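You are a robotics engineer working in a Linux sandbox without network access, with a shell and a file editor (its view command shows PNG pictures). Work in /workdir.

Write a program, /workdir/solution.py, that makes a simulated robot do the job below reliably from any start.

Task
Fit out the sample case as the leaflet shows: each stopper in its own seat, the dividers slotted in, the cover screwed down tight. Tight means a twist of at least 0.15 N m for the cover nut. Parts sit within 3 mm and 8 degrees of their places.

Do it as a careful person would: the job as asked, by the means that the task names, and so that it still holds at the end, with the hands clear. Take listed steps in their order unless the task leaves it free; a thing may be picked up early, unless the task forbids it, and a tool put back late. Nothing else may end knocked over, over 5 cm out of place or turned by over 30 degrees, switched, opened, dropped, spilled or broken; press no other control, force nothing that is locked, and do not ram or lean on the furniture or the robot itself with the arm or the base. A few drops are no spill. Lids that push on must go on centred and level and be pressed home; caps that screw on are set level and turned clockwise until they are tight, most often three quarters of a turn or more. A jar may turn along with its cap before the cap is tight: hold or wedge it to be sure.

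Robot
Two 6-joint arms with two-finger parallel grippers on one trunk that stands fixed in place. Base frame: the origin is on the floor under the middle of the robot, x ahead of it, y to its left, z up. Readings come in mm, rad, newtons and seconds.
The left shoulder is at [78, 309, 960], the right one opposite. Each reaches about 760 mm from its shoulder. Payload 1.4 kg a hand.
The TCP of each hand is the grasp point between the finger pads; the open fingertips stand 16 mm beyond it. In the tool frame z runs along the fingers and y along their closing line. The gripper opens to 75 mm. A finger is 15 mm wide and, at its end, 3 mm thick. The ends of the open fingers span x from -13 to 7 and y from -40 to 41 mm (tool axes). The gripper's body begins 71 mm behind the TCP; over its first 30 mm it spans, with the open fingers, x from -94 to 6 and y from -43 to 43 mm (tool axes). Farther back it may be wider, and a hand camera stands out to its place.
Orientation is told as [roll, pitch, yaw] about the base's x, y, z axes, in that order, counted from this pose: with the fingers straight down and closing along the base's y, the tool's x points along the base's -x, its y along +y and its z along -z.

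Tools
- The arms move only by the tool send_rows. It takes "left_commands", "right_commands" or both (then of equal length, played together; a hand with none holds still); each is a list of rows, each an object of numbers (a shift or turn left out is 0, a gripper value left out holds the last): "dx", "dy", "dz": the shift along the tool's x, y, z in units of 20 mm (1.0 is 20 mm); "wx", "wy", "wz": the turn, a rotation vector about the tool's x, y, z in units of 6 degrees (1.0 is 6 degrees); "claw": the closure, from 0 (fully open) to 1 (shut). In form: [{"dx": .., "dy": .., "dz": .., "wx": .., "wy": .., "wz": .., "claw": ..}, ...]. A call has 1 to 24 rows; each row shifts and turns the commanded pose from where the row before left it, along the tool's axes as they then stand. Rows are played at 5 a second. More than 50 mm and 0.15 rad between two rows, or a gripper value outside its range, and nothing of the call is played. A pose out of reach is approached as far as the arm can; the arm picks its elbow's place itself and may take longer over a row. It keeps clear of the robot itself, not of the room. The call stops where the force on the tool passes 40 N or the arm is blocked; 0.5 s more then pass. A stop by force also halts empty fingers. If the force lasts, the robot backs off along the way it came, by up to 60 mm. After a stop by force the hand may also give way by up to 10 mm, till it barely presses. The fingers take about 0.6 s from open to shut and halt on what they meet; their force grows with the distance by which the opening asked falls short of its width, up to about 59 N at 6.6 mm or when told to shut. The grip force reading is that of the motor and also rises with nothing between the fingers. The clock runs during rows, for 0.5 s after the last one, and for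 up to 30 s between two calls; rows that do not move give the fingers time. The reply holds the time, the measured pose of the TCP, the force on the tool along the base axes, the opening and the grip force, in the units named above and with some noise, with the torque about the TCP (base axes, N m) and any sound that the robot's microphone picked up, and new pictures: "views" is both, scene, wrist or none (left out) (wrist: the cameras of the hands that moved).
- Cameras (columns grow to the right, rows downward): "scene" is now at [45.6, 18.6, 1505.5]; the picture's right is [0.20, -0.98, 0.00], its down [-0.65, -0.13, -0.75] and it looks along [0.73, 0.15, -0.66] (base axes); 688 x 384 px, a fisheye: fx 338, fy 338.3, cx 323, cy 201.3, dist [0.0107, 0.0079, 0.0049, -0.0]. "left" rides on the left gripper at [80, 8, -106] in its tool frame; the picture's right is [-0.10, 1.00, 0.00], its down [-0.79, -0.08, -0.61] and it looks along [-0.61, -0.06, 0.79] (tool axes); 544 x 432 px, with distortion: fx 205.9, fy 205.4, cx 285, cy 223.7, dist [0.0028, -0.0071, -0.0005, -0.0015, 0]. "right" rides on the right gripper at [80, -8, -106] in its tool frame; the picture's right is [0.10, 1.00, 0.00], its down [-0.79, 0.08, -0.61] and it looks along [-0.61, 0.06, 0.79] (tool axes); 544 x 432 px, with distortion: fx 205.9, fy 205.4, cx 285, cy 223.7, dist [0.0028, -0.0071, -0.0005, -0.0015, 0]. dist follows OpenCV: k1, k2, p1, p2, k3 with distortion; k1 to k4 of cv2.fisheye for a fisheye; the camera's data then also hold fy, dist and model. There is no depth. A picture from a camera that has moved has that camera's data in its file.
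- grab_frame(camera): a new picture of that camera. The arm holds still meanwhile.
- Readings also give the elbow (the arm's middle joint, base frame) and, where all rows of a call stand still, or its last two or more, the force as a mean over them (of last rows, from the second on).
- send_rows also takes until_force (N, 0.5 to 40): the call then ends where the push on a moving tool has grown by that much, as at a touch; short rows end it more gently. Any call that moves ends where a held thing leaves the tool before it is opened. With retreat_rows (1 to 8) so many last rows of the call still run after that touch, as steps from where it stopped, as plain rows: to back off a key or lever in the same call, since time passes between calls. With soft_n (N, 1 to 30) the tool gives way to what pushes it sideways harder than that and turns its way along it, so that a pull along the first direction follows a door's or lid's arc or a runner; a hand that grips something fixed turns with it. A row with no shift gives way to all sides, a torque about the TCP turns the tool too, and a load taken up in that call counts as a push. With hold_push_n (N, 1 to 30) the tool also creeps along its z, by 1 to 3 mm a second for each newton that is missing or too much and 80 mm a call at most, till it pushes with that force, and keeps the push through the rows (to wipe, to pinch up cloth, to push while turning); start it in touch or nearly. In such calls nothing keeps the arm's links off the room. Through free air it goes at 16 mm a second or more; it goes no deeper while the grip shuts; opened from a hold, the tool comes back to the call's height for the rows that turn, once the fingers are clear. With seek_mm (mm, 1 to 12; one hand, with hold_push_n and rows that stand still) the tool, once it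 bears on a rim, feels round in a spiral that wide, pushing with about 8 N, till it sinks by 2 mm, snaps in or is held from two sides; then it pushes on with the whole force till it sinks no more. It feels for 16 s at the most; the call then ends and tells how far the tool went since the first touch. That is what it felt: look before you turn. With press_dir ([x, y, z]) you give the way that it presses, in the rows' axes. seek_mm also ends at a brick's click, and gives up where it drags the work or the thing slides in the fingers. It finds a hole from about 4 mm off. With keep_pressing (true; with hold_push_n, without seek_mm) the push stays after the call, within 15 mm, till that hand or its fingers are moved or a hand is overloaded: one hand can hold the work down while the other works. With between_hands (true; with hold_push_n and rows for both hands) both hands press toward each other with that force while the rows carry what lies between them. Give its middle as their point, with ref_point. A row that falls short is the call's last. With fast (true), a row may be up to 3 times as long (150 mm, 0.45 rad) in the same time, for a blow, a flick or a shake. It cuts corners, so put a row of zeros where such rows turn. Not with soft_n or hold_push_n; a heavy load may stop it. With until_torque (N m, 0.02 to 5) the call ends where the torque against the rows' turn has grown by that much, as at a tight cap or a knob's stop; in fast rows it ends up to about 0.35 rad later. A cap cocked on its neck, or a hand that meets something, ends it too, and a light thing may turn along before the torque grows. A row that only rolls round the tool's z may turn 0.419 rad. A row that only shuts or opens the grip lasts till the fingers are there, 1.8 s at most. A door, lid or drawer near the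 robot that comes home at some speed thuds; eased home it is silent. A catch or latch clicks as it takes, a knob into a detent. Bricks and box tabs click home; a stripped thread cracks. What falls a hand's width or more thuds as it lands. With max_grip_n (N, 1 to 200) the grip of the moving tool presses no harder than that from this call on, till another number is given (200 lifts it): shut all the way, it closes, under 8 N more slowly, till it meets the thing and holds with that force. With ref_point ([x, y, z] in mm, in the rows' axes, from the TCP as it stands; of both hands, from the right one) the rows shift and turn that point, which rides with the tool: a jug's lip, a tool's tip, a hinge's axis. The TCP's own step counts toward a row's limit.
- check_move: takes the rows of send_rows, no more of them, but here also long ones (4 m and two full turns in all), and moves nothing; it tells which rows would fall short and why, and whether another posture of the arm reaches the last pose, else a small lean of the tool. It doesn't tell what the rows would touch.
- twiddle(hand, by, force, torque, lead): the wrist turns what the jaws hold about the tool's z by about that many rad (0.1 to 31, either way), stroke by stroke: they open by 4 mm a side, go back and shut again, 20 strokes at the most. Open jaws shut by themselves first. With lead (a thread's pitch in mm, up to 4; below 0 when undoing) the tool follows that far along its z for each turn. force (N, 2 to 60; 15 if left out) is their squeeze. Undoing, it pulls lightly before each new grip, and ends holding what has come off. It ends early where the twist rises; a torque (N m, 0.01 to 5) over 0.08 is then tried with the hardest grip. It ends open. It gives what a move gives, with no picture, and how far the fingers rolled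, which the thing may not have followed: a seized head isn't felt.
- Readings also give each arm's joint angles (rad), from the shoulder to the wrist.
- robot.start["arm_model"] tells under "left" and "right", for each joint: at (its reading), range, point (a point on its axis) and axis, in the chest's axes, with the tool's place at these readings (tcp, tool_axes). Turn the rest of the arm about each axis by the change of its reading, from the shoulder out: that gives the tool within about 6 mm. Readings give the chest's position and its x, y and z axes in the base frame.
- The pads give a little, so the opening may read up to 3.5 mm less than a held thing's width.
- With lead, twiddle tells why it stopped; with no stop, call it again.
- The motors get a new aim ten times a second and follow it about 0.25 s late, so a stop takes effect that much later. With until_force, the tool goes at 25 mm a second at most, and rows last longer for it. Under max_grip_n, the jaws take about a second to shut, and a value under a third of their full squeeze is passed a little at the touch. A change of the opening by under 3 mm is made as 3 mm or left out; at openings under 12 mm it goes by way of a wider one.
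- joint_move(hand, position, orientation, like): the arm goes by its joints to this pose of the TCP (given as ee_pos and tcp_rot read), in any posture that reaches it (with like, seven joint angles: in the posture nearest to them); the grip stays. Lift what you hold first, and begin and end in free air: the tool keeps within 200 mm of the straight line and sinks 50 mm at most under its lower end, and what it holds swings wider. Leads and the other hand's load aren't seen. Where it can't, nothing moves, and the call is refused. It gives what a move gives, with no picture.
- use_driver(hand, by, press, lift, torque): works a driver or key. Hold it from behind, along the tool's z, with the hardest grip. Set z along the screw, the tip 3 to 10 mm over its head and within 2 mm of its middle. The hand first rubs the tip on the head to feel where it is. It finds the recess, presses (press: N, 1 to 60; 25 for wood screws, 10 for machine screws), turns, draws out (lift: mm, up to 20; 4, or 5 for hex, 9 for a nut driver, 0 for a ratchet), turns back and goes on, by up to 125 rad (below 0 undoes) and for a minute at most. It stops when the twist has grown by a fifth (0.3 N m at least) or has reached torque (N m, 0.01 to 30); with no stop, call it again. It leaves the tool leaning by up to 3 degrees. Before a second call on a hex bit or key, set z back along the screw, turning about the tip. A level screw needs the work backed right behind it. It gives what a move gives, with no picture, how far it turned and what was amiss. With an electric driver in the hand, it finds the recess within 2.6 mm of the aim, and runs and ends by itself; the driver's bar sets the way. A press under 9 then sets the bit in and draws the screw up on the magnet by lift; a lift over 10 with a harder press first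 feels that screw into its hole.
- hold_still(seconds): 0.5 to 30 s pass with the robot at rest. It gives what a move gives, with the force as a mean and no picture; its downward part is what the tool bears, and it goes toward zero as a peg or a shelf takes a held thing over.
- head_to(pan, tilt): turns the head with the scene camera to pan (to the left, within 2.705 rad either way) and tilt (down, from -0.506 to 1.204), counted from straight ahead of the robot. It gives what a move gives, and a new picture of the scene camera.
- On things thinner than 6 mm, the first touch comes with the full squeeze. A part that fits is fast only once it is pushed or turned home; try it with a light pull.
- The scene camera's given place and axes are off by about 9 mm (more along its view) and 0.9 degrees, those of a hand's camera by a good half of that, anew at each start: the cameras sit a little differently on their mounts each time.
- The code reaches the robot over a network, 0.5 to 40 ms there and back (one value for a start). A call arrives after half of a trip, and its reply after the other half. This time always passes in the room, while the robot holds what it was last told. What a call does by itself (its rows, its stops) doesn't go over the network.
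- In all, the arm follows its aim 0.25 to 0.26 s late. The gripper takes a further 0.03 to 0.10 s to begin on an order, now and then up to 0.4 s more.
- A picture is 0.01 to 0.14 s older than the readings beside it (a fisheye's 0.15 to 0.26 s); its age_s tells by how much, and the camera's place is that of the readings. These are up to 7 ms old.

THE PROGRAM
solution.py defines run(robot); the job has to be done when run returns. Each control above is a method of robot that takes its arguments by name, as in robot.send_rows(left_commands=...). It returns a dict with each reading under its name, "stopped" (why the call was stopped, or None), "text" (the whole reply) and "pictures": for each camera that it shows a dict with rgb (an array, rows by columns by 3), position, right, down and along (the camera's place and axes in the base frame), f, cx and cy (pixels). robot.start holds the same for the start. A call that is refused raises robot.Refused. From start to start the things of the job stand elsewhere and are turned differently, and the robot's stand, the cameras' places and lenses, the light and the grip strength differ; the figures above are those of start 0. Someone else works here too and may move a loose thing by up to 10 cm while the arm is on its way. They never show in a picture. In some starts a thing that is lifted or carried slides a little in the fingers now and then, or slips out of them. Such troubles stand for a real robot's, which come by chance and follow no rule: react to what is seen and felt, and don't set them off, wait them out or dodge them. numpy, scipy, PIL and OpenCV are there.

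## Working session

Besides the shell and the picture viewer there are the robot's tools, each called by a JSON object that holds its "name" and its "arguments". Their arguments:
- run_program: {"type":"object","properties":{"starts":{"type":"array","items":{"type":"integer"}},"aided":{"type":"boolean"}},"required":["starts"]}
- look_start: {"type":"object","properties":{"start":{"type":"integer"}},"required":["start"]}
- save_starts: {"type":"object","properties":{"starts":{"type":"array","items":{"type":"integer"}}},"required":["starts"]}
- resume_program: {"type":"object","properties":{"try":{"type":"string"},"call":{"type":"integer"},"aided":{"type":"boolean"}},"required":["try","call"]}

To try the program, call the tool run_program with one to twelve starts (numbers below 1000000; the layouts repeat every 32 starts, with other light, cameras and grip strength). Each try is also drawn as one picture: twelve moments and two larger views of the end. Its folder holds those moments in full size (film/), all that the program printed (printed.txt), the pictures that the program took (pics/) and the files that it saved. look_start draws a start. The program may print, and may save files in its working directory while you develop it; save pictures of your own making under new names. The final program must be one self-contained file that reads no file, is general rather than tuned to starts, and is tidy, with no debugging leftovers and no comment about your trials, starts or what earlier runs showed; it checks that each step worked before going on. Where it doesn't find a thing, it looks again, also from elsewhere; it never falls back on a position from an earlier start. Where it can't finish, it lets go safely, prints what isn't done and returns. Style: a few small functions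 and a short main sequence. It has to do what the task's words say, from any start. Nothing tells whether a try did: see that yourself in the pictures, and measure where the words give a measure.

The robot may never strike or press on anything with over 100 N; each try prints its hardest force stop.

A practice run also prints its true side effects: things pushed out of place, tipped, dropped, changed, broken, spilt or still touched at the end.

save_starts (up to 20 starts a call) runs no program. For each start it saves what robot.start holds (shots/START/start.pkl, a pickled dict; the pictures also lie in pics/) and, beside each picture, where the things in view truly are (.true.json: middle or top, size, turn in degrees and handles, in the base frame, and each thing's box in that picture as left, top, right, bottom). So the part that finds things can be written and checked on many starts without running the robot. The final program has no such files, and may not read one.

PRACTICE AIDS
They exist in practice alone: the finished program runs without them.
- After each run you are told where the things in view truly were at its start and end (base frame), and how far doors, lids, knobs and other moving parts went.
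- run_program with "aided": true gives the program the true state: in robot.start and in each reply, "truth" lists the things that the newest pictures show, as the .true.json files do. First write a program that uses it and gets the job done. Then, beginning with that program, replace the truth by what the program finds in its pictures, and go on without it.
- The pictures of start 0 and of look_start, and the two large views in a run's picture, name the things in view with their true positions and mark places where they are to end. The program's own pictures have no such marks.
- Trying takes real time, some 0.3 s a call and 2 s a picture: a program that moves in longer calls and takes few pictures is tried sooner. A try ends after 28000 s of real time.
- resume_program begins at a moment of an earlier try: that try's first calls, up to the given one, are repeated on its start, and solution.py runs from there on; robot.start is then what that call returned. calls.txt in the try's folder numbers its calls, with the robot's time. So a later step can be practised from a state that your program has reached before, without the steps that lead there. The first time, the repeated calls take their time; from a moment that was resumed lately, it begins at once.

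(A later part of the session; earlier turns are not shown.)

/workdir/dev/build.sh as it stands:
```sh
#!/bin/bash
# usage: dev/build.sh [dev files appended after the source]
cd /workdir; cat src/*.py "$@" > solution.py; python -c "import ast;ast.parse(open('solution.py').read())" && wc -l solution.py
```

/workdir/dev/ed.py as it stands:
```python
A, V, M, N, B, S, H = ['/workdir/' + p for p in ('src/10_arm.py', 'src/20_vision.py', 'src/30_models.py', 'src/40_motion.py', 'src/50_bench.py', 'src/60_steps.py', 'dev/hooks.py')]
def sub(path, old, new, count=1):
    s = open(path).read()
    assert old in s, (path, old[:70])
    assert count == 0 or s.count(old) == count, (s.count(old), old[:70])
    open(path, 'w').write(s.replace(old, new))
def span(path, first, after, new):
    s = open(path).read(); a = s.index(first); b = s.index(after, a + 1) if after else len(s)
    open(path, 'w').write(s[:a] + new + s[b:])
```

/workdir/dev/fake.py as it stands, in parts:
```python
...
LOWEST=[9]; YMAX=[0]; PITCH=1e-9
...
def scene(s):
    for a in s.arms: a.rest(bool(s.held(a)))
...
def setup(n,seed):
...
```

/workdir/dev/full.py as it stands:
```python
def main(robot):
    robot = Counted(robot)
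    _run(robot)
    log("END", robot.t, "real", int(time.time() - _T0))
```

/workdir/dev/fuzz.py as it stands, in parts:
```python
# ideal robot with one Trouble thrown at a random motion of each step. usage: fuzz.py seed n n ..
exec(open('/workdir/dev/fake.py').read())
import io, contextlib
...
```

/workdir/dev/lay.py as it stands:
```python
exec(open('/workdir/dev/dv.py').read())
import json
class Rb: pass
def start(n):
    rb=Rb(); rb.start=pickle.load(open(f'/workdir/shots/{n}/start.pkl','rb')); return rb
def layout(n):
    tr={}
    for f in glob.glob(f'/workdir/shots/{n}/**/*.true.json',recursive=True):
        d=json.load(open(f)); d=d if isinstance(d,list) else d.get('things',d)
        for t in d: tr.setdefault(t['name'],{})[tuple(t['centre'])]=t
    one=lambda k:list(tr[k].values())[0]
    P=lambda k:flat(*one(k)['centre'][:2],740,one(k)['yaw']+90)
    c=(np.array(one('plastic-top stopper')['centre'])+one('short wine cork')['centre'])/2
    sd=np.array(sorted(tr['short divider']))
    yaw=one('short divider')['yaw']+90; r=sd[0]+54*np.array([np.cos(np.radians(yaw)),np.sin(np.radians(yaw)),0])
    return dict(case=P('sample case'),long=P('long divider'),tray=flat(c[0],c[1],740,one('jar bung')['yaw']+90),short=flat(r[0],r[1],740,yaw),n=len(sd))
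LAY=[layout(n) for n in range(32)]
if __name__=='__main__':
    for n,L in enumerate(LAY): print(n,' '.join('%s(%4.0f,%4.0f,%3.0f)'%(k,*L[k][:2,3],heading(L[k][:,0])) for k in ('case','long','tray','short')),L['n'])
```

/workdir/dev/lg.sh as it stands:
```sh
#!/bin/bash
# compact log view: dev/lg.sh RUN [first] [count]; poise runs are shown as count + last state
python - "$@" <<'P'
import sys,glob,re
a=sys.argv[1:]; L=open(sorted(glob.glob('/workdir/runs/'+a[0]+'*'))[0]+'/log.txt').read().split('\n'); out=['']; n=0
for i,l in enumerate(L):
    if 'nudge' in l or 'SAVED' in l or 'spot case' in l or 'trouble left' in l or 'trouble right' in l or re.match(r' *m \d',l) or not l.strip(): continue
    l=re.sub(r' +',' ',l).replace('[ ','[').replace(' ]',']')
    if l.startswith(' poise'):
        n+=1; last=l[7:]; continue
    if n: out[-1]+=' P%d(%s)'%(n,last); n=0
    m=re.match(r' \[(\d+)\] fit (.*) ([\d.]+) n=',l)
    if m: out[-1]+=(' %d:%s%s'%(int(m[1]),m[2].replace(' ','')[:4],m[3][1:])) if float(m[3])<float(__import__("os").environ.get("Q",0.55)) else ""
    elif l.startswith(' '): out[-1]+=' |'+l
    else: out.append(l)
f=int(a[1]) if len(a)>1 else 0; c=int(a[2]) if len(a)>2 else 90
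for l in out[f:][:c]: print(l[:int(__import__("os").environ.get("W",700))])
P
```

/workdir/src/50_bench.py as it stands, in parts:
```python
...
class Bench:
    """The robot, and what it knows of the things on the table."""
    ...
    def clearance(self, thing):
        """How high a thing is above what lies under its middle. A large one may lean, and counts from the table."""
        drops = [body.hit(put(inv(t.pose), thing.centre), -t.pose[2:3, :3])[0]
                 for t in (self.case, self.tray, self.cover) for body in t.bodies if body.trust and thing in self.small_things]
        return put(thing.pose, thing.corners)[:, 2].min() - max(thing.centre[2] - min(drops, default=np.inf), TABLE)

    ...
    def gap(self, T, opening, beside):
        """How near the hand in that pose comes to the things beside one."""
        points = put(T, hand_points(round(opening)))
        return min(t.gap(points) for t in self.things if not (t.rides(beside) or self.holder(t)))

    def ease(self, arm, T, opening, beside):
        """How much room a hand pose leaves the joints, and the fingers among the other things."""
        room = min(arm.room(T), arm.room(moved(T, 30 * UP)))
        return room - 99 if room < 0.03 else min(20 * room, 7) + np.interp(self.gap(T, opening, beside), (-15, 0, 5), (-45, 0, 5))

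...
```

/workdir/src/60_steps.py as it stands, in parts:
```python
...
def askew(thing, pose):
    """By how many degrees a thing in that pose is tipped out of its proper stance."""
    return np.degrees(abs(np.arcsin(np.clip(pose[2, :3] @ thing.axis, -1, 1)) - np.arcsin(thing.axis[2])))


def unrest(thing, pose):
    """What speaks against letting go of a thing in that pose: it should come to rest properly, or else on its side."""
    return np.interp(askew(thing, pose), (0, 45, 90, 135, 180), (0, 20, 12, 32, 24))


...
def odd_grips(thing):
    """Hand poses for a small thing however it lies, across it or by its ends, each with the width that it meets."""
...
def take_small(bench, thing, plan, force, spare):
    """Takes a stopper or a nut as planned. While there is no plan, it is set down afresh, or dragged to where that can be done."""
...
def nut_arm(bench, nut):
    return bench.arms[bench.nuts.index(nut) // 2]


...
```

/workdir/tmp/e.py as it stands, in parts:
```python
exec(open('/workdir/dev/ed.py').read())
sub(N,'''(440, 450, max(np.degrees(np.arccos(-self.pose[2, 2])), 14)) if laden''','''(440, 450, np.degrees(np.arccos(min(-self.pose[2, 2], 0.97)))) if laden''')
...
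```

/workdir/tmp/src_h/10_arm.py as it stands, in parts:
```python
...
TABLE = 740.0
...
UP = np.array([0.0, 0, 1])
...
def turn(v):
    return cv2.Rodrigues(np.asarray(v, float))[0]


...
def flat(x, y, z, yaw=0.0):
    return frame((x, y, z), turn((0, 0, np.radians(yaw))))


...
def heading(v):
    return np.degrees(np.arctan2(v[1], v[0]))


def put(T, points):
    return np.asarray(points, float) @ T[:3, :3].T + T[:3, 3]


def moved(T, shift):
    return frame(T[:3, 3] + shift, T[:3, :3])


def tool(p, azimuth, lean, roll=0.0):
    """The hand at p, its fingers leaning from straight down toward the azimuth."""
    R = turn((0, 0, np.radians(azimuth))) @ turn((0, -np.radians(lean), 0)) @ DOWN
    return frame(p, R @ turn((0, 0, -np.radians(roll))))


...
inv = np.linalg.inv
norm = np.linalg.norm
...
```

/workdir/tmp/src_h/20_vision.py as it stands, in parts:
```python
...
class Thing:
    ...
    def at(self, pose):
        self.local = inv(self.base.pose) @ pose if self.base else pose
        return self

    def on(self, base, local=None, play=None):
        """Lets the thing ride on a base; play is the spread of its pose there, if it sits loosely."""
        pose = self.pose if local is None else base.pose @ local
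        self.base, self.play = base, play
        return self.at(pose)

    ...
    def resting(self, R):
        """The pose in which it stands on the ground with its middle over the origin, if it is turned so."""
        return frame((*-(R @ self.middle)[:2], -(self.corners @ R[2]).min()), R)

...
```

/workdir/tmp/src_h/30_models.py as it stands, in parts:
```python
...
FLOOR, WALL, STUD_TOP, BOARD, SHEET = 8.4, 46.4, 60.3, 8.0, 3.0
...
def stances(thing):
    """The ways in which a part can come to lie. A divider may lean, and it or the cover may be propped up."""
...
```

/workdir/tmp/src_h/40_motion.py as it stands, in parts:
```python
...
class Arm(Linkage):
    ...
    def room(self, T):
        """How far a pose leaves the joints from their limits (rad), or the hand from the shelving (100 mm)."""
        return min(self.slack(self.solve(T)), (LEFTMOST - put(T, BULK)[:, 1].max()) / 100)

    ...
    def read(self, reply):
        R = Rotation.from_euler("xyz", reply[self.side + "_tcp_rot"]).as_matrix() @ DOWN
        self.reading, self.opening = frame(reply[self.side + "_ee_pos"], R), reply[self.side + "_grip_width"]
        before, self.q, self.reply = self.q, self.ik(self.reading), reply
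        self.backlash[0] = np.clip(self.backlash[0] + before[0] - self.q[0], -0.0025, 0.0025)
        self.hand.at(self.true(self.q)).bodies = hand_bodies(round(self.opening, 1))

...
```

{"name": "run_program", "arguments": {"starts": [37,39,57], "aided": true}}

```text
start 37: the program ran to its end; ended at 899 s after 662 calls; force stops 0; side effects: none; picture: runs/057_start37/film.png
truly, at the start (base frame, mm): sample case middle [601.0, 17.0, 770.0], turned -88.0 degrees; long wine cork middle [480.0, -358.0, 760.0], turned -94.0 degrees; natural wine cork middle [491.0, -206.0, 760.0], turned -94.0 degrees; fat sparkling cork middle [476.0, -409.0, 763.0], turned -94.0 degrees; dark granule cork middle [487.0, -257.0, 759.0], turned -94.0 degrees; short wine cork middle [484.0, -308.0, 759.0], turned -94.0 degrees; plastic-top stopper middle [555.0, -313.0, 764.0], turned -94.0 degrees; wood-top stopper middle [548.0, -415.0, 765.0], turned -94.0 degrees; jar bung middle [563.0, -211.0, 760.0], turned -94.0 degrees; metal-top stopper middle [559.0, -262.0, 764.0], turned -94.0 degrees; tapered flask cork middle [552.0, -364.0, 764.0], turned -94.0 degrees; long divider middle [740.0, 25.0, 766.0], turned -98.0 degrees; short divider middle [670.0, -311.0, 766.0], turned -57.0 degrees; short divider middle [701.0, -291.0, 766.0], turned -57.0 degrees; short divider middle [731.0, -272.0, 766.0], turned -57.0 degrees; short divider middle [761.0, -252.0, 766.0], turned -57.0 degrees
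truly, at the end (base frame, mm): sample case middle [574.0, 14.0, 770.0], turned -90.0 degrees; long wine cork middle [480.0, -358.0, 761.0], turned -94.0 degrees; natural wine cork middle [491.0, -206.0, 760.0], turned -94.0 degrees; fat sparkling cork middle [476.0, -409.0, 763.0], turned -94.0 degrees; dark granule cork middle [487.0, -257.0, 760.0], turned -94.0 degrees; short wine cork middle [484.0, -308.0, 759.0], turned -94.0 degrees; plastic-top stopper middle [555.0, -313.0, 764.0], turned -94.0 degrees; wood-top stopper middle [548.0, -415.0, 765.0], turned -94.0 degrees; jar bung middle [563.0, -211.0, 760.0], turned -94.0 degrees; metal-top stopper middle [559.0, -262.0, 764.0], turned -94.0 degrees; tapered flask cork middle [552.0, -364.0, 764.0], turned -94.0 degrees; long divider middle [740.0, 25.0, 766.0], turned -98.0 degrees; short divider middle [670.0, -311.0, 766.0], turned -57.0 degrees; short divider middle [701.0, -291.0, 766.0], turned -57.0 degrees; short divider middle [731.0, -272.0, 766.0], turned -57.0 degrees; short divider middle [761.0, -252.0, 766.0], turned -57.0 degrees
Trouble: the right arm was stopped: stopped in row 8 (right hand): the held thing left the tool; the commanded pose is now the measured one.
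The cover nut has fallen out of the fingers.
Trouble: planted.
Trouble: the nut isn't level on its stud.
Trouble: planted.

start 39: the program ran to its end; ended at 1829 s after 1289 calls; force stops 0; side effects: show nut on the floor; show nut is still touched; picture: runs/057_start39/film.png
truly, at the start (base frame, mm): sample case middle [566.0, 14.0, 770.0], turned -93.0 degrees; long wine cork middle [477.0, -414.0, 760.0], turned -99.0 degrees; natural wine cork middle [501.0, -263.0, 760.0], turned -99.0 degrees; fat sparkling cork middle [470.0, -465.0, 763.0], turned -99.0 degrees; dark granule cork middle [493.0, -313.0, 759.0], turned -99.0 degrees; short wine cork middle [485.0, -364.0, 759.0], turned -99.0 degrees; plastic-top stopper middle [556.0, -375.0, 764.0], turned -99.0 degrees; wood-top stopper middle [541.0, -476.0, 765.0], turned -99.0 degrees; jar bung middle [572.0, -274.0, 760.0], turned -99.0 degrees; metal-top stopper middle [564.0, -324.0, 764.0], turned -99.0 degrees; tapered flask cork middle [549.0, -425.0, 764.0], turned -99.0 degrees; long divider middle [723.0, 39.0, 766.0], turned -96.0 degrees; short divider middle [709.0, -335.0, 766.0], turned -72.0 degrees; short divider middle [743.0, -324.0, 766.0], turned -72.0 degrees; short divider middle [778.0, -313.0, 766.0], turned -72.0 degrees; short divider middle [812.0, -301.0, 766.0], turned -72.0 degrees
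truly, at the end (base frame, mm): sample case middle [446.0, -6.0, 770.0], turned -91.0 degrees; long wine cork middle [477.0, -414.0, 760.0], turned -99.0 degrees; natural wine cork middle [501.0, -263.0, 760.0], turned -99.0 degrees; fat sparkling cork middle [470.0, -465.0, 763.0], turned -99.0 degrees; dark granule cork middle [493.0, -313.0, 759.0], turned -99.0 degrees; short wine cork middle [485.0, -364.0, 759.0], turned -99.0 degrees; plastic-top stopper middle [556.0, -375.0, 764.0], turned -99.0 degrees; wood-top stopper middle [541.0, -476.0, 765.0], turned -99.0 degrees; jar bung middle [572.0, -274.0, 760.0], turned -99.0 degrees; metal-top stopper middle [564.0, -324.0, 764.0], turned -99.0 degrees; tapered flask cork middle [549.0, -425.0, 764.0], turned -99.0 degrees; long divider middle [723.0, 39.0, 766.0], turned -96.0 degrees; short divider middle [709.0, -335.0, 766.0], turned -72.0 degrees; short divider middle [743.0, -324.0, 766.0], turned -72.0 degrees; short divider middle [778.0, -313.0, 766.0], turned -72.0 degrees; short divider middle [812.0, -301.0, 766.0], turned -72.0 degrees
Trouble: planted.
Trouble: the nut isn't level on its stud.
Trouble: planted.
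Trouble: the nut isn't level on its stud.
Trouble: the cover nut isn't to be seen.
Trouble: the cover nut isn't to be seen.
Trouble: the cover nut isn't to be seen.
Trouble: the cover nut isn't to be seen.
Trouble: the cover nut isn't to be seen.
Trouble: the cover nut isn't to be seen.
Trouble: the nut has given way in the fingers.
Trouble: the nut isn't level on its stud.
Trouble: the fingers didn't get the cover nut.
CRASH

start 57: the program ran to its end; ended at 1553 s after 1124 calls; force stops 0; side effects: none; picture: runs/057_start57/film.png
truly, at the start (base frame, mm): sample case middle [594.0, -5.0, 770.0], turned -84.0 degrees; long wine cork middle [446.0, -413.0, 760.0], turned -98.0 degrees; natural wine cork middle [466.0, -262.0, 760.0], turned -98.0 degrees; fat sparkling cork middle [439.0, -464.0, 763.0], turned -98.0 degrees; dark granule cork middle [460.0, -312.0, 759.0], turned -98.0 degrees; short wine cork middle [453.0, -363.0, 759.0], turned -98.0 degrees; plastic-top stopper middle [524.0, -372.0, 764.0], turned -98.0 degrees; wood-top stopper middle [511.0, -473.0, 765.0], turned -98.0 degrees; jar bung middle [538.0, -271.0, 760.0], turned -98.0 degrees; metal-top stopper middle [531.0, -322.0, 764.0], turned -98.0 degrees; tapered flask cork middle [517.0, -423.0, 764.0], turned -98.0 degrees; long divider middle [748.0, 0.0, 766.0], turned -94.0 degrees; short divider middle [657.0, -272.0, 766.0], turned -80.0 degrees; short divider middle [693.0, -266.0, 766.0], turned -80.0 degrees; short divider middle [728.0, -260.0, 766.0], turned -80.0 degrees; short divider middle [764.0, -254.0, 766.0], turned -80.0 degrees
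truly, at the end (base frame, mm): sample case middle [573.0, 0.0, 770.0], turned -86.0 degrees; long wine cork middle [446.0, -413.0, 761.0], turned -98.0 degrees; natural wine cork middle [466.0, -262.0, 760.0], turned -98.0 degrees; fat sparkling cork middle [439.0, -464.0, 763.0], turned -98.0 degrees; dark granule cork middle [460.0, -312.0, 760.0], turned -98.0 degrees; short wine cork middle [453.0, -363.0, 759.0], turned -98.0 degrees; plastic-top stopper middle [524.0, -372.0, 764.0], turned -98.0 degrees; wood-top stopper middle [518.0, -475.0, 765.0], turned -100.0 degrees; jar bung middle [538.0, -271.0, 760.0], turned -98.0 degrees; metal-top stopper middle [531.0, -322.0, 764.0], turned -98.0 degrees; tapered flask cork middle [517.0, -423.0, 764.0], turned -98.0 degrees; long divider middle [748.0, 0.0, 766.0], turned -94.0 degrees; short divider middle [657.0, -272.0, 766.0], turned -80.0 degrees; short divider middle [693.0, -266.0, 766.0], turned -80.0 degrees; short divider middle [728.0, -260.0, 766.0], turned -80.0 degrees; short divider middle [764.0, -254.0, 766.0], turned -80.0 degrees
Trouble: the cover nut isn't where it was.
Trouble: planted.
Trouble: the nut isn't level on its stud.
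Trouble: the nut has given way in the fingers.
Trouble: planted.
Trouble: the nut isn't level on its stud.
Trouble: the right arm was stopped: stopped in row 11 (right hand): the held thing left the tool; the commanded pose is now the measured one.
The cover nut has fallen out of the fingers.
Trouble: the nut isn't level on its stud.
Trouble: the cover nut can't be set straight.
```

```bash
cd /workdir && cat dev/lg2.sh; for r in 057_start37 057_start39 057_start57; do echo == $r; grep -E "pulled|TROUBLE|HEARD|STUD|straighten|rake|again| down|TRUEZ|CRASH|gripped|cocked" runs/$r/log.txt | tail -n +9 | cut -c1-130; done
```

```text
#!/bin/bash
# only steps with trouble, without hints/gains
Q=${Q:-0} W=100000 dev/lg.sh $1 0 100000 | python -c "
import sys,re
T=sys.stdin.read()
T=re.sub(r' \| (hints|again|bare|spot|adjust)[^|\n]*?(?= \||\n| P\d| \d+:)','',T); T=re.sub(r' \| gain \S+ 0 \[[^|\n]*?(?= \||\n| P\d| \d+:)','',T)
T=re.sub(r'(\d\d\.\d)\d',r'\1',T)
for s in T.split('STEP ')[1:]:
    if 'TROUBLE' in s or 'CRASH' in s:
        if not s.startswith('survey'): print('\n'.join(l[:${W:-330}] for l in ('STEP '+s).strip().split('\n')))
"
== 057_start37
  HEARD 230.30 stopped in row 8 (right hand): the held thing left the tool; the commanded pose is now the measured one
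TROUBLE the right arm was stopped: stopped in row 8 (right hand): the held thing left the tool; the commanded pose is now the meas
  again case [604.42  -3.9  740.  ] -0.71
  again cover nut [438.78 -66.4  751.3 ] 180.00
straighten left [ 0.55  0.27 -0.79] 25.30 178.54
 gripped 24.80 [ 0.88  0.97 -0.92]
 pulled 17.41 0.00
 down [-0.35 -0.6  -0.72] 97.97 62.00
  again cover nut [445.42  79.81 740.19] -0.01
 gripped 24.50 [-0.26  0.04 -0.11]
 pulled 18.63 0.00
 down [ 0.29  0.   -0.96] 1.78 78.00
 gripped 15.80 [ 1.27 -0.01  1.38]
STUD [486.69 152.76 786.4 ] ('tilt', -17)
 gripped 24.80 [ 0.69 -0.17 -1.66]
TROUBLE planted 508.10
  again case [430.36  -2.68 740.  ] 1.14
  again cover nut [482.22 156.38 795.8 ] 1.14
TROUBLE the nut isn't level on its stud 527.20
  again case [430.33  -2.86 740.  ] 1.14
  again cover nut [510.11 240.89 740.19] -0.00
 gripped 24.20 [-1.47  0.23 -2.09]
 pulled 18.65 0.00
 TRUEZ 1.00
STUD [375.29 151.54 786.4 ] ('off', -2.5)
 gripped 24.80 [ 0.81 -0.08  0.21]
 TRUEZ 1.00
STUD [ 490.91 -162.2   786.4 ] ('tilt', -23)
 gripped 24.50 [0.22 0.33 0.66]
TROUBLE planted 749.50
  again case [430.49  -2.59 740.  ] 1.19
  again cover nut [ 488.77 -159.41  795.8 ] 1.19
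 TRUEZ 1.00
STUD [ 377.42 -165.13  786.4 ] ('off', 2.5)
 gripped 24.60 [0.63 0.32 1.27]
 TRUEZ 1.00
== 057_start39
 gripped 15.60 [0.52 0.62 1.46]
STUD [491.66 161.57 786.4 ] ('tilt', -17)
 gripped 24.10 [-0.84  0.33  0.07]
TROUBLE planted 370.50
  again case [438.33   2.89 740.  ] -0.15
  again cover nut [493.74 160.75 795.8 ] -0.15
TROUBLE the nut isn't level on its stud 389.60
  again case [438.24   3.06 740.  ] -0.21
  again cover nut [520.27 219.23 752.63] -90.17
straighten left [ 0.67 -0.06 -0.74] 11.04 89.71
 gripped 11.90 [ 0.65 -0.05  0.67]
 pulled 20.59 0.00
 down [ 0.66  0.   -0.75] 90.24 38.00
  again cover nut [415.29 237.47 752.58] 88.37
straighten left [-0.03 -0.61 -0.79] 25.30 88.92
 gripped 24.10 [-0.25  0.13 -0.38]
 pulled 25.44 0.00
 down [ 0.69  0.   -0.72] 7.46 38.00
  again cover nut [499.3  242.6  740.25] 0.02
 gripped 24.50 [ 0.83 -0.19  1.05]
 pulled 19.33 0.00
 TRUEZ 1.00
STUD [383.47 164.91 786.4 ] ('off', 2.5)
 gripped 24.10 [-0.62  0.83  0.14]
 TRUEZ 1.00
STUD [ 491.54 -152.72  786.4 ] ('tilt', -23)
 gripped 24.10 [-0.28 -0.52  0.28]
  HEARD 716.30 heard: thud, thud
TROUBLE planted 716.30
  again case [438.81   4.32 740.  ] 0.42
  again cover nut [ 494.96 -153.27  795.8 ] 0.42
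TROUBLE the nut isn't level on its stud 736.10
  again case [438.79   4.38 740.  ] 0.42
TROUBLE the cover nut isn't to be seen 845.10
  again case [438.79   4.43 740.  ] 0.31
TROUBLE the cover nut isn't to be seen 960.30
  again case [438.9    4.29 740.  ] 0.34
TROUBLE the cover nut isn't to be seen 1063.50
  again case [438.84   4.25 740.  ] 0.38
TROUBLE the cover nut isn't to be seen 1173.30
  again case [438.85   4.31 740.  ] 0.31
TROUBLE the cover nut isn't to be seen 1279.50
  again case [438.91   4.29 740.  ] 0.34
TROUBLE the cover nut isn't to be seen 1386.20
STUD [ 386.94 -151.49  786.4 ] ('off', -2.5)
 gripped 24.50 [-0.22 -0.28  1.24]
 cocked 0.88 1.14 [ 3.2   1.7  12.87]
TROUBLE the nut has given way in the fingers 1426.50
 down [ 0.03  0.   -1.  ] 1.02 38.00
  again case [438.8    4.57 740.  ] 0.31
  again cover nut [ 427.15 -532.05  740.12] 0.01
 gripped 24.50 [ 0.01 -0.8  -0.12]
 pulled 18.82 0.00
TROUBLE the nut isn't level on its stud 1517.20
  again case [438.6    4.49 740.  ] 0.20
  again cover nut [ 373.93 -151.75  793.76] 0.02
straighten left [ 0.   -0.67 -0.74] 25.30 33.98
 gripped 25.20 [-3.79  0.81 -0.85]
 pulled 17.19 0.00
 down [ 0.14  0.   -0.99] 0.14 110.00
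  again cover nut [454.6  245.34 740.08] 0.00
straighten left [ 0.57 -0.18 -0.8 ] 25.30 0.72
 gripped 24.80 [ 0.51  1.35 -1.12]
 pulled 23.57 0.00
 down [ 0.62 -0.   -0.79] 0.62 38.00
  again cover nut [509.72 298.58 740.24] 0.02
straighten left [ 0.18 -0.1  -0.98] 25.30 2.23
 gripped 0.00 [ 0.55  0.39 -0.8 ]
TROUBLE the fingers didn't get the cover nut 1785.60
  again case [439.2    3.86 740.  ] 0.41
  again cover nut [530.02 231.63 740.33] -0.00
straighten left [-0.   -0.22 -0.97] 25.30 3.12
 gripped 24.80 [ 0.49 -1.15 -0.07]
CRASH   ~~~~~~~~~~^^^^^^^^^^^^^^^^^^^^^^^
== 057_start57
 gripped 24.40 [-6.78 -1.06 -3.37]
 down [ 0.24  0.   -0.97] 1.45 78.00
 gripped 24.20 [-0.42 -0.06  0.63]
 down [ 0.01  0.01 -1.  ] 0.51 78.00
 gripped 15.80 [-0.82  0.15  0.1 ]
STUD [493.95 159.77 786.4 ] ('tilt', -17)
 gripped 24.20 [-1.01 -0.19 -1.4 ]
TROUBLE planted 449.70
  again case [432.81   3.59 740.  ] -0.68
  again cover nut [489.69 160.92 795.8 ] -0.68
TROUBLE the nut isn't level on its stud 468.20
  again case [432.88   4.08 740.  ] -0.55
  again cover nut [491.56 164.58 789.78] -0.03
 gripped 24.50 [ 0.62 -0.27 -0.64]
 pulled 19.00 0.00
 TRUEZ 1.00
STUD [381.83 165.75 786.4 ] ('off', -2.5)
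 gripped 24.70 [-0.78  0.34 -1.22]
 cocked 0.88 0.80 [ 3.56 -1.13 13.14]
TROUBLE the nut has given way in the fingers 593.70
 down [ 0.14  0.   -0.99] 0.96 38.00
  again case [432.49   4.18 740.  ] -0.59
  again cover nut [435.95 243.35 740.11] -0.00
 gripped 24.20 [-0.76 -0.46 -0.66]
 pulled 21.66 0.00
 TRUEZ 1.00
STUD [ 485.47 -153.72  786.4 ] ('tilt', -23)
 gripped 24.50 [-0.55 -0.77  1.3 ]
TROUBLE planted 732.40
  again case [432.21   4.47 740.  ] -0.66
  again cover nut [ 485.39 -154.15  795.8 ] -0.66
TROUBLE the nut isn't level on its stud 751.50
  again case [432.24   4.21 740.  ] -0.63
  again cover nut [ 497.48 -174.61  740.09] -0.00
 gripped 24.60 [0.4  0.13 0.8 ]
 pulled 19.57 0.00
 TRUEZ 1.00
STUD [ 374.51 -151.18  786.4 ] ('off', 2.5)
 gripped 24.20 [-0.23  0.28 -0.64]
  HEARD 862.30 stopped in row 11 (right hand): the held thing left the tool; the commanded pose is now the measured one
TROUBLE the right arm was stopped: stopped in row 11 (right hand): the held thing left the tool; the commanded pose is now the mea
  again case [432.42   4.07 740.  ] -0.53
  again cover nut [ 506.8  -464.5   751.29] -0.01
 gripped 24.40 [ 0.37 -0.17  0.72]
 pulled 18.02 0.00
TROUBLE the nut isn't level on its stud 942.00
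  again case [432.29   3.75 740.  ] -0.60
  again cover nut [ 370.93 -137.32  805.68] 90.27
straighten right [-0.04  0.13 -0.99] 25.30 129.54
 gripped 24.10 [-0.62  0.31  0.77]
 pulled 24.44 0.00
 down [-0.26 -0.46 -0.85] 90.33 102.00
  again cover nut [ 438.31 -551.13  752.92] -119.96
straighten right [ 0.1   0.18 -0.98] 25.30 91.55
 gripped 24.20 [ 0.64  0.22 -0.15]
 pulled 19.32 0.00
 down [-0.03 -0.19 -0.98] 91.66 78.00
  again cover nut [ 413.49 -234.18  752.77] -94.14
straighten right [ 0.02  0.12 -0.99] 25.30 90.67
 gripped 24.10 [-0.47  0.62  0.55]
 pulled 22.56 0.00
 down [-0.06 -0.07 -1.  ] 90.78 78.00
  again cover nut [ 432.97 -549.38  752.78] -122.64
straighten right [ 0.07  0.1  -0.99] 25.30 90.75
 gripped 24.10 [ 0.17 -0.51 -1.16]
 pulled 21.55 0.00
 down [-0.02 -0.14 -0.99] 90.21 78.00
  again cover nut [ 414.22 -233.26  752.59] 86.93
straighten right [-0.01 -0.05 -1.  ] 25.30 89.01
 gripped 24.20 [ 0.02 -0.34 -0.09]
 pulled 22.66 0.00
 down [ 0.04  0.05 -1.  ] 89.63 78.00
  again cover nut [ 434.72 -554.46  752.62] 59.36
straighten right [ 0.52 -0.42 -0.74] 11.04 89.55
 gripped 11.80 [-0.87 -0.12  0.09]
 pulled 21.55 0.00
 down [ 0.65  0.24 -0.72] 89.80 78.00
  again cover nut [ 419.88 -232.4   752.77] -64.30
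TROUBLE the cover nut can't be set straight 1327.30
  again case [432.33   3.55 740.  ] -0.52
  again cover nut [ 419.08 -232.3   752.71] -82.78
straighten right [ 0.65  0.17 -0.74] 11.04 90.34
 gripped 11.80 [0.27 0.06 0.13]
 pulled 24.37 0.00
 down [ 0.68 -0.12 -0.72] 90.78 78.00
  again cover nut [ 434.06 -549.48  752.5 ] 87.58
straighten right [-0.06 -0.67 -0.74] 25.30 87.65
 gripped 24.60 [-1.19  0.41 -0.59]
 pulled 21.07 0.00
 down [ 0.22  0.6  -0.77] 6.60 86.00
  again cover nut [ 421.22 -230.51  740.07] -0.00
 gripped 24.40 [ 0.62 -0.33  0.62]
 pulled 22.15 0.00
 TRUEZ 1.00
```

```bash
cd /workdir && export OMP_NUM_THREADS=1 && cat dev/ck.py; ls runs/057_start57/*.ck runs/057_start39/*.ck | tr '\n' ' '; tail -5 runs/057_start39/log.txt | cut -c1-150; cat dev/fake.py
```

```text
exec(open('/workdir/dev/dv.py').read())
def ck(path):
    class U(pickle.Unpickler):
        def persistent_load(s, k): return None if k == 'robot' else globals()[k]
    b = U(open(path, "rb")).load()
    for t in getattr(b, "dividers", []): t.tilts = TILTS
    return b
runs/057_start39/cover.ck runs/057_start39/tr100.ck runs/057_start39/tr109.ck runs/057_start39/tr192.ck runs/057_start39/tr203.ck runs/057_start39/tr232.ck runs/057_start39/tr260.ck runs/057_start39/tr288.ck runs/057_start39/tr315.ck runs/057_start39/tr342.ck runs/057_start39/tr369.ck runs/057_start39/tr384.ck runs/057_start39/tr415.ck runs/057_start39/tr475.ck runs/057_start57/cover.ck runs/057_start57/nuts.ck runs/057_start57/tr066.ck runs/057_start57/tr146.ck runs/057_start57/tr152.ck runs/057_start57/tr194.ck runs/057_start57/tr229.ck runs/057_start57/tr238.ck runs/057_start57/tr274.ck runs/057_start57/tr329.ck runs/057_start57/tr437.ck   File "solution.py", line 2154, in f
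    if time.time() - _T0 > CAP[0]: raise RuntimeError('time cap')
                                   ^^^^^^^^^^^^^^^^^^^^^^^^^^^^^^
RuntimeError: time cap

# ideal robot, perfect sight: finds reach/planning failures over the layouts. usage: fake.py seed n n ..
__name__='x'; exec(open('/workdir/dev/lay.py').read())
import traceback
LOWEST=[9]; YMAX=[0]; PITCH=1e-9
def go(self,q):
    LOWEST[0]=min(LOWEST[0],self.slack(q)); YMAX[0]=max(YMAX[0],put(self.true(q),BULK)[:,1].max()); self.q=np.clip(q,LOW-.05,HIGH+.03); self.hand.at(self.true(self.q))
Arm.sync=lambda s:None; Arm.relax=lambda s:None; Arm.press=lambda s,*a:None; Arm.view=lambda s:None
def follow(s,path,push=0,**o):
    for q in path: go(s,q+[0,0.007*(push>1),0,0,0,0])
    if o.get('until_torque'): raise Trouble('torque')
Arm.follow=follow
def poise(s,goal,marks,within,above=0,tilt=1): go(s,s.solve(s.lifted(goal,above))); return True
Arm.poise=poise
def lower(s,goal,marks,beyond=0): go(s,s.solve(moved(goal,-beyond*UP))); return s.height(goal,marks)
Arm.lower=lower
WIDTH=[4]
def jaws(s,o,force=200):
    s.opening=min(o,75) or WIDTH[0]; s.hand.bodies=hand_bodies(round(s.opening,1))
Arm.jaws=jaws
_take=take
def take(b,arm,t,hand,force,spare=14,width=None): WIDTH[0]=(width or t.width)-.5; _take(b,arm,t,hand,force,spare,width)
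_tighten=tighten
def tighten(b,a,n,f): n.local[2,3]=4; return _tighten(b,a,n,f)
inspect=lambda b,a,t:t.on(b.case,t.seat)
Bench.align=lambda *a,**k:.9; Bench.observe=lambda *a,**k:0; Bench.look_again=lambda *a:None
def scene(s):
    for a in s.arms: a.rest(bool(s.held(a)))
Bench.scene=scene
def bare_table(b,view,area):
    P=area.reshape(-1,3); ok=(P[:,0]>EDGE[0])&(abs(P[:,1])<590)
    for t in b.things[1:]:
        L=put(inv(t.pose),P); ok&=~np.all(np.abs(L[:,:2])<t.corners[:,:2].max(0)+6,1)
    return ok.reshape(area.shape[:2])
EDGE=[0]
def setup(n,seed):
    rng=np.random.default_rng(seed*100+n); L=LAY[n]; b=Bench(start(n))
    off=flat(*rng.normal(0,5,2),0); J=lambda T:off@T
    for a in b.arms: a.offsets=rng.normal((0,5,0,25,0,0),(18,7,14,30,22,30))/1000; a.reply={'t':0,a.side+'_moment':[0,0,.5]}; go(a,a.q)
    b.case.at(J(L['case'])); b.tray.at(J(L['tray'])); b.long_rack.at(J(L['long'])); b.short_rack.at(J(L['short']))
    b.cover.at(flat(rng.uniform(550,685),rng.uniform(282,330),TABLE,rng.uniform(-110,-70))); EDGE[0]=b.case.place[0]-210
    for nut,y in zip(b.nuts,(135,65,-35,-110)): nut.at(flat(EDGE[0]+rng.uniform(45,105),y+rng.uniform(-18,18),TABLE))
    b.things=[b.table,b.case,*b.studs,b.tray,*b.stoppers,b.short_rack,*b.short_dividers,b.long_rack,b.long_divider,b.cover,*b.nuts]
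    b.case.home,b.cover.home=b.case.pose,b.cover.pose
    return b
if sys.argv[0].endswith('fake.py'):
  for n in map(int,sys.argv[2:]):
    b=setup(n,int(sys.argv[1])); out=[]
    for name,step,*things in plan(b)[1:]:
        if 'checked' in name: continue
        LOWEST[0]=9; YMAX[0]=0
        try: step(b,*things)
        except Trouble as e: out.append(f'FAIL {name}: {e} @{[f.name for f in traceback.extract_tb(e.__traceback__)][1:]}'); break
        if LOWEST[0]<0.0: out.append('%s %.2f'%(name[:18],LOWEST[0]))
        if YMAX[0]>592: out.append('%s y%.0f'%(name[:18],YMAX[0]))
    print(n,'; '.join(out),flush=True)
```

```bash
cd /workdir && export OMP_NUM_THREADS=1 && cat > dev/odd.py <<'E'
# ideal robot: how many handlings until a dropped small thing is in a proper grip. usage: odd.py seed nut|stopper count
exec(open('/workdir/dev/fake.py').read())
N=[0]; TR=[]
def settle(b,t):
    N[0]+=1
    a=t.pose[:3,:3]@t.axis; low=put(t.pose,t.corners)[:,2].min(); c=t.centre
    to=np.sign(a[2])*UP if abs(a[2])>(0.4 if t in b.nuts else 0.75) else np.r_[a[:2],0]/norm(a[:2])
    v=np.cross(a,to); R=turn(v/np.sinc(np.arcsin(min(norm(v),1))/np.pi))@t.pose[:3,:3]
    t.on(None).at(moved(t.resting(R),(*(c[:2]+rng.normal(0,3,2)),low))); t.at(moved(t.pose,-b.clearance(t)*UP)); t.astray=True
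    TR.append('(%.0f,%.0f,%.0f a%.0f)'%(*t.centre[:2],put(t.pose,t.corners)[:,2].min()-TABLE,askew(t,t.pose))); b.scene()
Bench.look_again=settle
seed,kind,count=int(sys.argv[1]),sys.argv[2],int(sys.argv[3]); tot=[]
for k in range(count):
    rng=np.random.default_rng(seed*1000+k); n=int(rng.integers(32)); b=setup(n,seed)
    b.case.at(flat(440,0,TABLE)); b.working_place=b.case.pose
    for nut,p in zip(b.nuts,[(440,240),(440,330),(430,-540),(420,-590)]): nut.at(flat(*p,TABLE))
    if kind=='nut':
        for s in b.stoppers: s.on(b.case,s.seat)
        for d in b.dividers: d.on(b.case,flat(0,0,FLOOR))
        b.cover.on(b.case,b.cover.seat); t=b.nuts[rng.integers(4)]; pl=partial(nut_grip,most=8)
    else: t=b.stoppers[rng.integers(10)]; pl=stopper_grip
    t.on(None)
    while True:
        S=stances(t); S=S[rng.integers(2)] if rng.random()<.5 else S[rng.integers(len(S))]
        t.at(flat(rng.uniform(400,600),rng.uniform(-520,400),TABLE+60,rng.uniform(0,360))@S); t.at(moved(t.pose,-b.clearance(t)*UP))
        if min(o.gap(put(t.pose,t.corners)+UP) for o in b.things[1:] if o is not t)>0: break
    TR.clear(); N[0]=-1; settle(b,t); LOWEST[0]=9; YMAX[0]=0; res='FAIL'
    for attempt in range(2):
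        try: take_small(b,t,pl,15,17); res='ok'; break
        except Trouble as e: TR.append(str(e)[-22:]); [x.on(None) for x in [t]]
    tot.append(N[0])
    if N[0]>3 or res!='ok' or LOWEST[0]<-.03: print(k,res,t.name[:8],nut_arm(b,t).side if kind=='nut' else '',N[0],'%.2f'%LOWEST[0],' '.join(TR[:7]),flush=True)
print('mean',np.mean(tot),np.bincount(tot))
E
dev/build.sh dev/hooks.py dev/full.py; (timeout 560 python dev/odd.py 1 stopper 40 > tmp/o2.txt 2>&1 &); timeout 560 python dev/odd.py 1 nut 40; sleep 5; cat tmp/o2.txt
```

```text
2233 solution.py
2 FAIL cover nu left 12 0.03 (481,-214,8 a180) (509,-524,0 a90) (390,-492,0 a0) (504,-526,0 a0) (392,-495,0 a0) (506,-524,0 a0) (395,-493,0 a0)
11 FAIL cover nu left 12 0.13 (415,-419,0 a90) (511,-517,0 a0) (412,-444,0 a0) (499,-516,0 a0) (414,-454,0 a0) (503,-517,0 a0) (414,-446,0 a0)
12 FAIL cover nu left 12 0.34 (567,-66,0 a90) (428,-465,0 a90) (409,-390,0 a0) (412,-467,0 a0) (402,-393,0 a0) (429,-471,0 a0) (402,-392,0 a0)
13 FAIL cover nu right 12 0.18 (490,139,49 a180) (515,279,0 a90) (408,403,0 a0) (510,278,0 a0) (511,367,0 a0) (510,278,0 a0) (518,373,0 a0)
14 FAIL cover nu left 12 0.05 (603,-49,0 a90) (509,-513,0 a90) (393,-483,0 a0) (510,-511,0 a0) (395,-488,0 a0) (505,-513,0 a0) (395,-488,0 a0)
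15 FAIL cover nu left 12 0.10 (420,-498,0 a90) (382,-205,0 a0) (506,-510,0 a0) (392,-488,0 a0) (511,-512,0 a0) (397,-487,0 a0) (508,-512,0 a0)
16 FAIL cover nu left 12 0.14 (514,-133,49 a0) (508,-516,0 a0) (410,-486,0 a0) (509,-512,0 a0) (414,-485,0 a0) (508,-509,0 a0) (412,-483,0 a0)
21 FAIL cover nu left 12 0.07 (420,-362,0 a180) (492,-496,0 a90) (431,-471,0 a0) (505,-497,0 a0) (437,-476,0 a0) (513,-498,0 a0) (435,-477,0 a0)
22 FAIL cover nu left 12 0.15 (476,-397,8 a90) (508,-519,0 a0) (399,-499,0 a0) (506,-519,0 a0) (394,-493,0 a0) (506,-517,0 a0) (396,-496,0 a0)
28 FAIL cover nu right 12 0.20 (482,87,49 a90) (515,274,0 a90) (413,405,0 a90) (514,289,0 a0) (514,366,0 a0) (513,281,0 a0) (521,370,0 a0)
32 FAIL cover nu right 12 0.23 (544,36,0 a0) (507,279,0 a0) (514,375,0 a0) (517,277,0 a0) (512,371,0 a0) (516,280,0 a0) (518,370,0 a0)
34 FAIL cover nu right 12 0.14 (582,257,0 a180) (514,368,0 a90) (423,402,0 a0) (517,285,0 a0) (517,368,0 a0) (519,289,0 a0) (513,374,0 a0)
35 FAIL cover nu left 12 0.32 (592,-43,0 a0) (413,-207,0 a0) (471,-203,0 a0) (414,-208,0 a0) (471,-210,0 a0) (414,-205,0 a0) (472,-205,0 a0)
1 ok wood-top  5 0.04 (572,-452,0 a180) (493,-443,8 a90) (494,-439,8 a90) (493,-445,8 a90) (497,-442,8 a90) (494,-446,8 a0)
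13 FAIL jar bung  12 0.11 (595,162,0 a180) (466,462,0 a180) (401,473,0 a180) (489,456,0 a180) (408,455,0 a180) (504,458,0 a180) (415,462,0 a180)
17 FAIL tapered   12 0.21 (517,-454,0 a90) (542,-359,8 a90) (544,-360,8 a90) (542,-356,8 a90) (543,-357,8 a90) (548,-363,8 a90) (544,-364,8 a90)
18 FAIL plastic-  12 0.21 (561,-37,0 a180) (500,-342,8 a180) (494,-341,8 a90) (491,-342,8 a90) (490,-346,8 a90) (495,-351,8 a90) (493,-341,8 a90)
29 FAIL metal-to  12 0.11 (585,254,3 a180) (454,434,0 a180) (516,487,0 a180) (452,430,0 a180) (518,482,0 a180) (457,429,0 a180) (521,487,0 a180)
mean 2.0 [19  6  9  1  0  1  0  0  0  0  0  0  4]
```

```bash
cd /workdir && export OMP_NUM_THREADS=1 && python - <<'E'
exec(open('dev/ed.py').read())
sub('dev/odd.py', "for k in range(count):", "for k in (list(map(int,sys.argv[4:])) or range(count)):")
sub('dev/odd.py', "seed,kind,count=", '''if sys.argv[4:]:
    _og,_rp=odd_grip,rest_pose
    def odd_grip(b,t):
        w=_og(b,t)
        if N[0]<3:
            rows=[]
            for hand,width,deep in odd_grips(t):
                for arm in b.arms:
                    if arm.room(hand)>0.06:
                        u=min(unrest(t,tool(UP,0,l)@inv(hand)@t.pose) for l in range(-22,45,6)); rows.append((round(u),arm.side,round(b.ease(arm,hand,width+10,t),1),round(b.gap(hand,width+10,t),1),round(arm.room(hand),2),deep,round(width)))
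            best={}
            for r in rows:
                if r[0] not in best or r[2]+1.2*r[5]>best[r[0]][2]+1.2*best[r[0]][5]: best[r[0]]=r
            print(' grips',[' '.join(map(str,best[k])) for k in sorted(best)][:6]); print(' chosen',w and (w[0].side,w[1][:3,2].round(2),w[2]))
        return w
    def rest_pose(b,a,t,p):
        T=_rp(b,a,t,p)
        if N[0]<3: print(' rest',round(askew(t,T)),round(b.ease(a,T@inv(t.local),a.opening+12,t),1),round(heading(T[:3,:3]@t.axis)))
        return T
seed,kind,count=''')
E
python dev/odd.py 1 stopper 40 13 17 18 29
```

```text
 grips ['16 left -2.6 -2.4 0.23 6 38', '18 left -4.0 -2.8 0.22 6 38', '20 left -1.0 -1.7 0.21 6 38', '22 left 0.7 -1.0 0.19 6 38', '24 left 12.0 6.7 0.52 6 38', '25 left 8.3 6.7 0.23 6 38']
 chosen ('left', array([ 0.58,  0.34, -0.74]), 37.85)
 rest 179 12.0 -90
 grips ['16 left 12.0 6.9 0.4 6 38', '18 left 12.0 6.9 0.38 6 38', '20 left 12.0 6.8 0.35 6 38', '22 left 12.0 6.8 0.66 6 38', '24 left 12.0 6.8 0.64 6 38', '25 left 12.0 6.8 0.52 6 38']
 chosen ('left', array([-0.  ,  0.62, -0.79]), 37.85)
 rest 179 12.0 -80
 grips ['16 left 12.0 6.9 0.75 6 38', '18 left 12.0 6.9 0.7 6 38', '20 left 12.0 6.8 0.65 6 38', '22 left 12.0 6.8 0.61 6 38', '24 left 12.0 6.8 0.53 6 38', '25 left 12.0 6.8 0.41 6 38']
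 chosen ('left', array([-0.2 ,  0.58, -0.79]), 37.85)
 rest 179 12.0 -70
13 FAIL jar bung  12 0.11 (595,162,0 a180) (466,462,0 a180) (401,473,0 a180) (489,456,0 a180) (408,455,0 a180) (504,458,0 a180) (415,462,0 a180)
 grips ['12 right 12.0 5.0 0.84 6 33', '13 right 9.8 2.8 0.91 6 20']
 chosen ('right', array([ 0.15, -0.25, -0.96]), np.float64(33.1))
 rest 90 12.0 90
 grips ['4 right -5.0 -4.0 0.43 6 20', '6 right -11.0 -6.0 0.47 6 20', '8 right -12.3 -6.4 0.49 6 20', '10 right -4.4 -3.8 0.5 3.5 20', '12 right 11.9 4.9 0.52 6 33', '13 right -2.1 -3.0 0.5 6 20']
 chosen ('right', array([ 0.12,  0.  , -0.99]), np.float64(33.1))
 rest 90 12.0 110
 grips ['4 right -10.6 -5.1 0.24 3.5 20', '6 right -9.7 -4.7 0.22 6 20', '8 right -10.2 -4.7 0.2 6 20', '10 right -10.8 -4.8 0.18 6 20', '12 right 12.0 5.0 0.51 6 33', '13 right -2.7 -3.2 0.59 6 20']
 chosen ('right', array([ 0.11,  0.04, -0.99]), np.float64(33.1))
 rest 90 12.0 110
17 FAIL tapered   12 0.21 (517,-454,0 a90) (542,-359,8 a90) (544,-360,8 a90) (542,-356,8 a90) (543,-357,8 a90) (548,-363,8 a90) (544,-364,8 a90)
 grips ['16 right -4.0 -2.8 0.22 6 20', '18 right -4.6 -2.9 0.21 6 20', '20 right -3.9 -2.6 0.2 6 20', '22 right -5.0 -2.9 0.19 6 20', '24 right 11.1 4.1 0.54 6 20', '25 right -99.0 -2.5 0.08 6 20']
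 chosen ('right', array([ 0.51, -0.15, -0.85]), 19.5)
 rest 174 12.0 110
 grips ['16 right -10.9 -4.9 0.25 3.5 20', '18 right 6.6 1.1 0.34 3.5 20', '20 right 9.3 2.3 0.44 6 20', '22 right 9.8 2.8 0.5 6 20', '24 right 11.2 4.2 0.7 6 20', '25 right 11.2 4.2 0.62 6 20']
 chosen ('right', array([-0.12, -0.45, -0.88]), 19.5)
 rest 108 11.0 80
 grips ['4 right -8.2 -4.9 0.39 6 20', '6 right -14.8 -7.3 0.46 6 20', '8 right -15.3 -7.4 0.53 6 20', '10 right -3.1 -3.4 0.57 3.5 20', '12 right 12.0 6.4 0.68 6 20', '13 right 12.0 8.2 0.54 6 20']
 chosen ('right', array([ 0.01,  0.03, -1.  ]), 19.5)
 rest 90 12.0 80
18 FAIL plastic-  12 0.21 (561,-37,0 a180) (500,-342,8 a180) (494,-341,8 a90) (491,-342,8 a90) (490,-346,8 a90) (495,-351,8 a90) (493,-341,8 a90)
 grips ['16 left 9.5 4.3 0.26 6 20', '18 left 10.2 4.3 0.31 6 20', '20 left 10.6 4.2 0.33 6 20', '22 left 10.7 4.2 0.35 6 20', '24 left 11.1 4.1 0.53 6 20', '25 left 11.1 4.1 0.5 6 20']
 chosen ('left', array([ 0.07, -0.61, -0.79]), 19.5)
 rest 179 11.5 -90
 grips ['16 left 11.3 4.3 0.47 6 20', '18 left 11.3 4.3 0.44 6 20', '20 left 11.2 4.2 0.4 6 20', '22 left 11.2 4.2 0.37 6 20', '24 left 11.2 4.2 0.7 6 20', '25 left 11.2 4.2 0.66 6 20']
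 chosen ('left', array([ 0.  ,  0.62, -0.79]), 19.5)
 rest 179 11.5 -80
 grips ['16 left 11.3 4.3 0.56 6 20', '18 left 11.3 4.3 0.53 6 20', '20 left 11.2 4.2 0.5 6 20', '22 left 11.2 4.2 0.47 6 20', '24 left 11.2 4.2 0.41 6 20', '25 left 10.8 4.1 0.33 6 20']
 chosen ('left', array([-0.12,  0.6 , -0.79]), 19.5)
 rest 179 11.5 -90
29 FAIL metal-to  12 0.11 (585,254,3 a180) (454,434,0 a180) (516,487,0 a180) (452,430,0 a180) (518,482,0 a180) (457,429,0 a180) (521,487,0 a180)
mean 12.0 [0 0 0 0 0 0 0 0 0 0 0 0 4]
```

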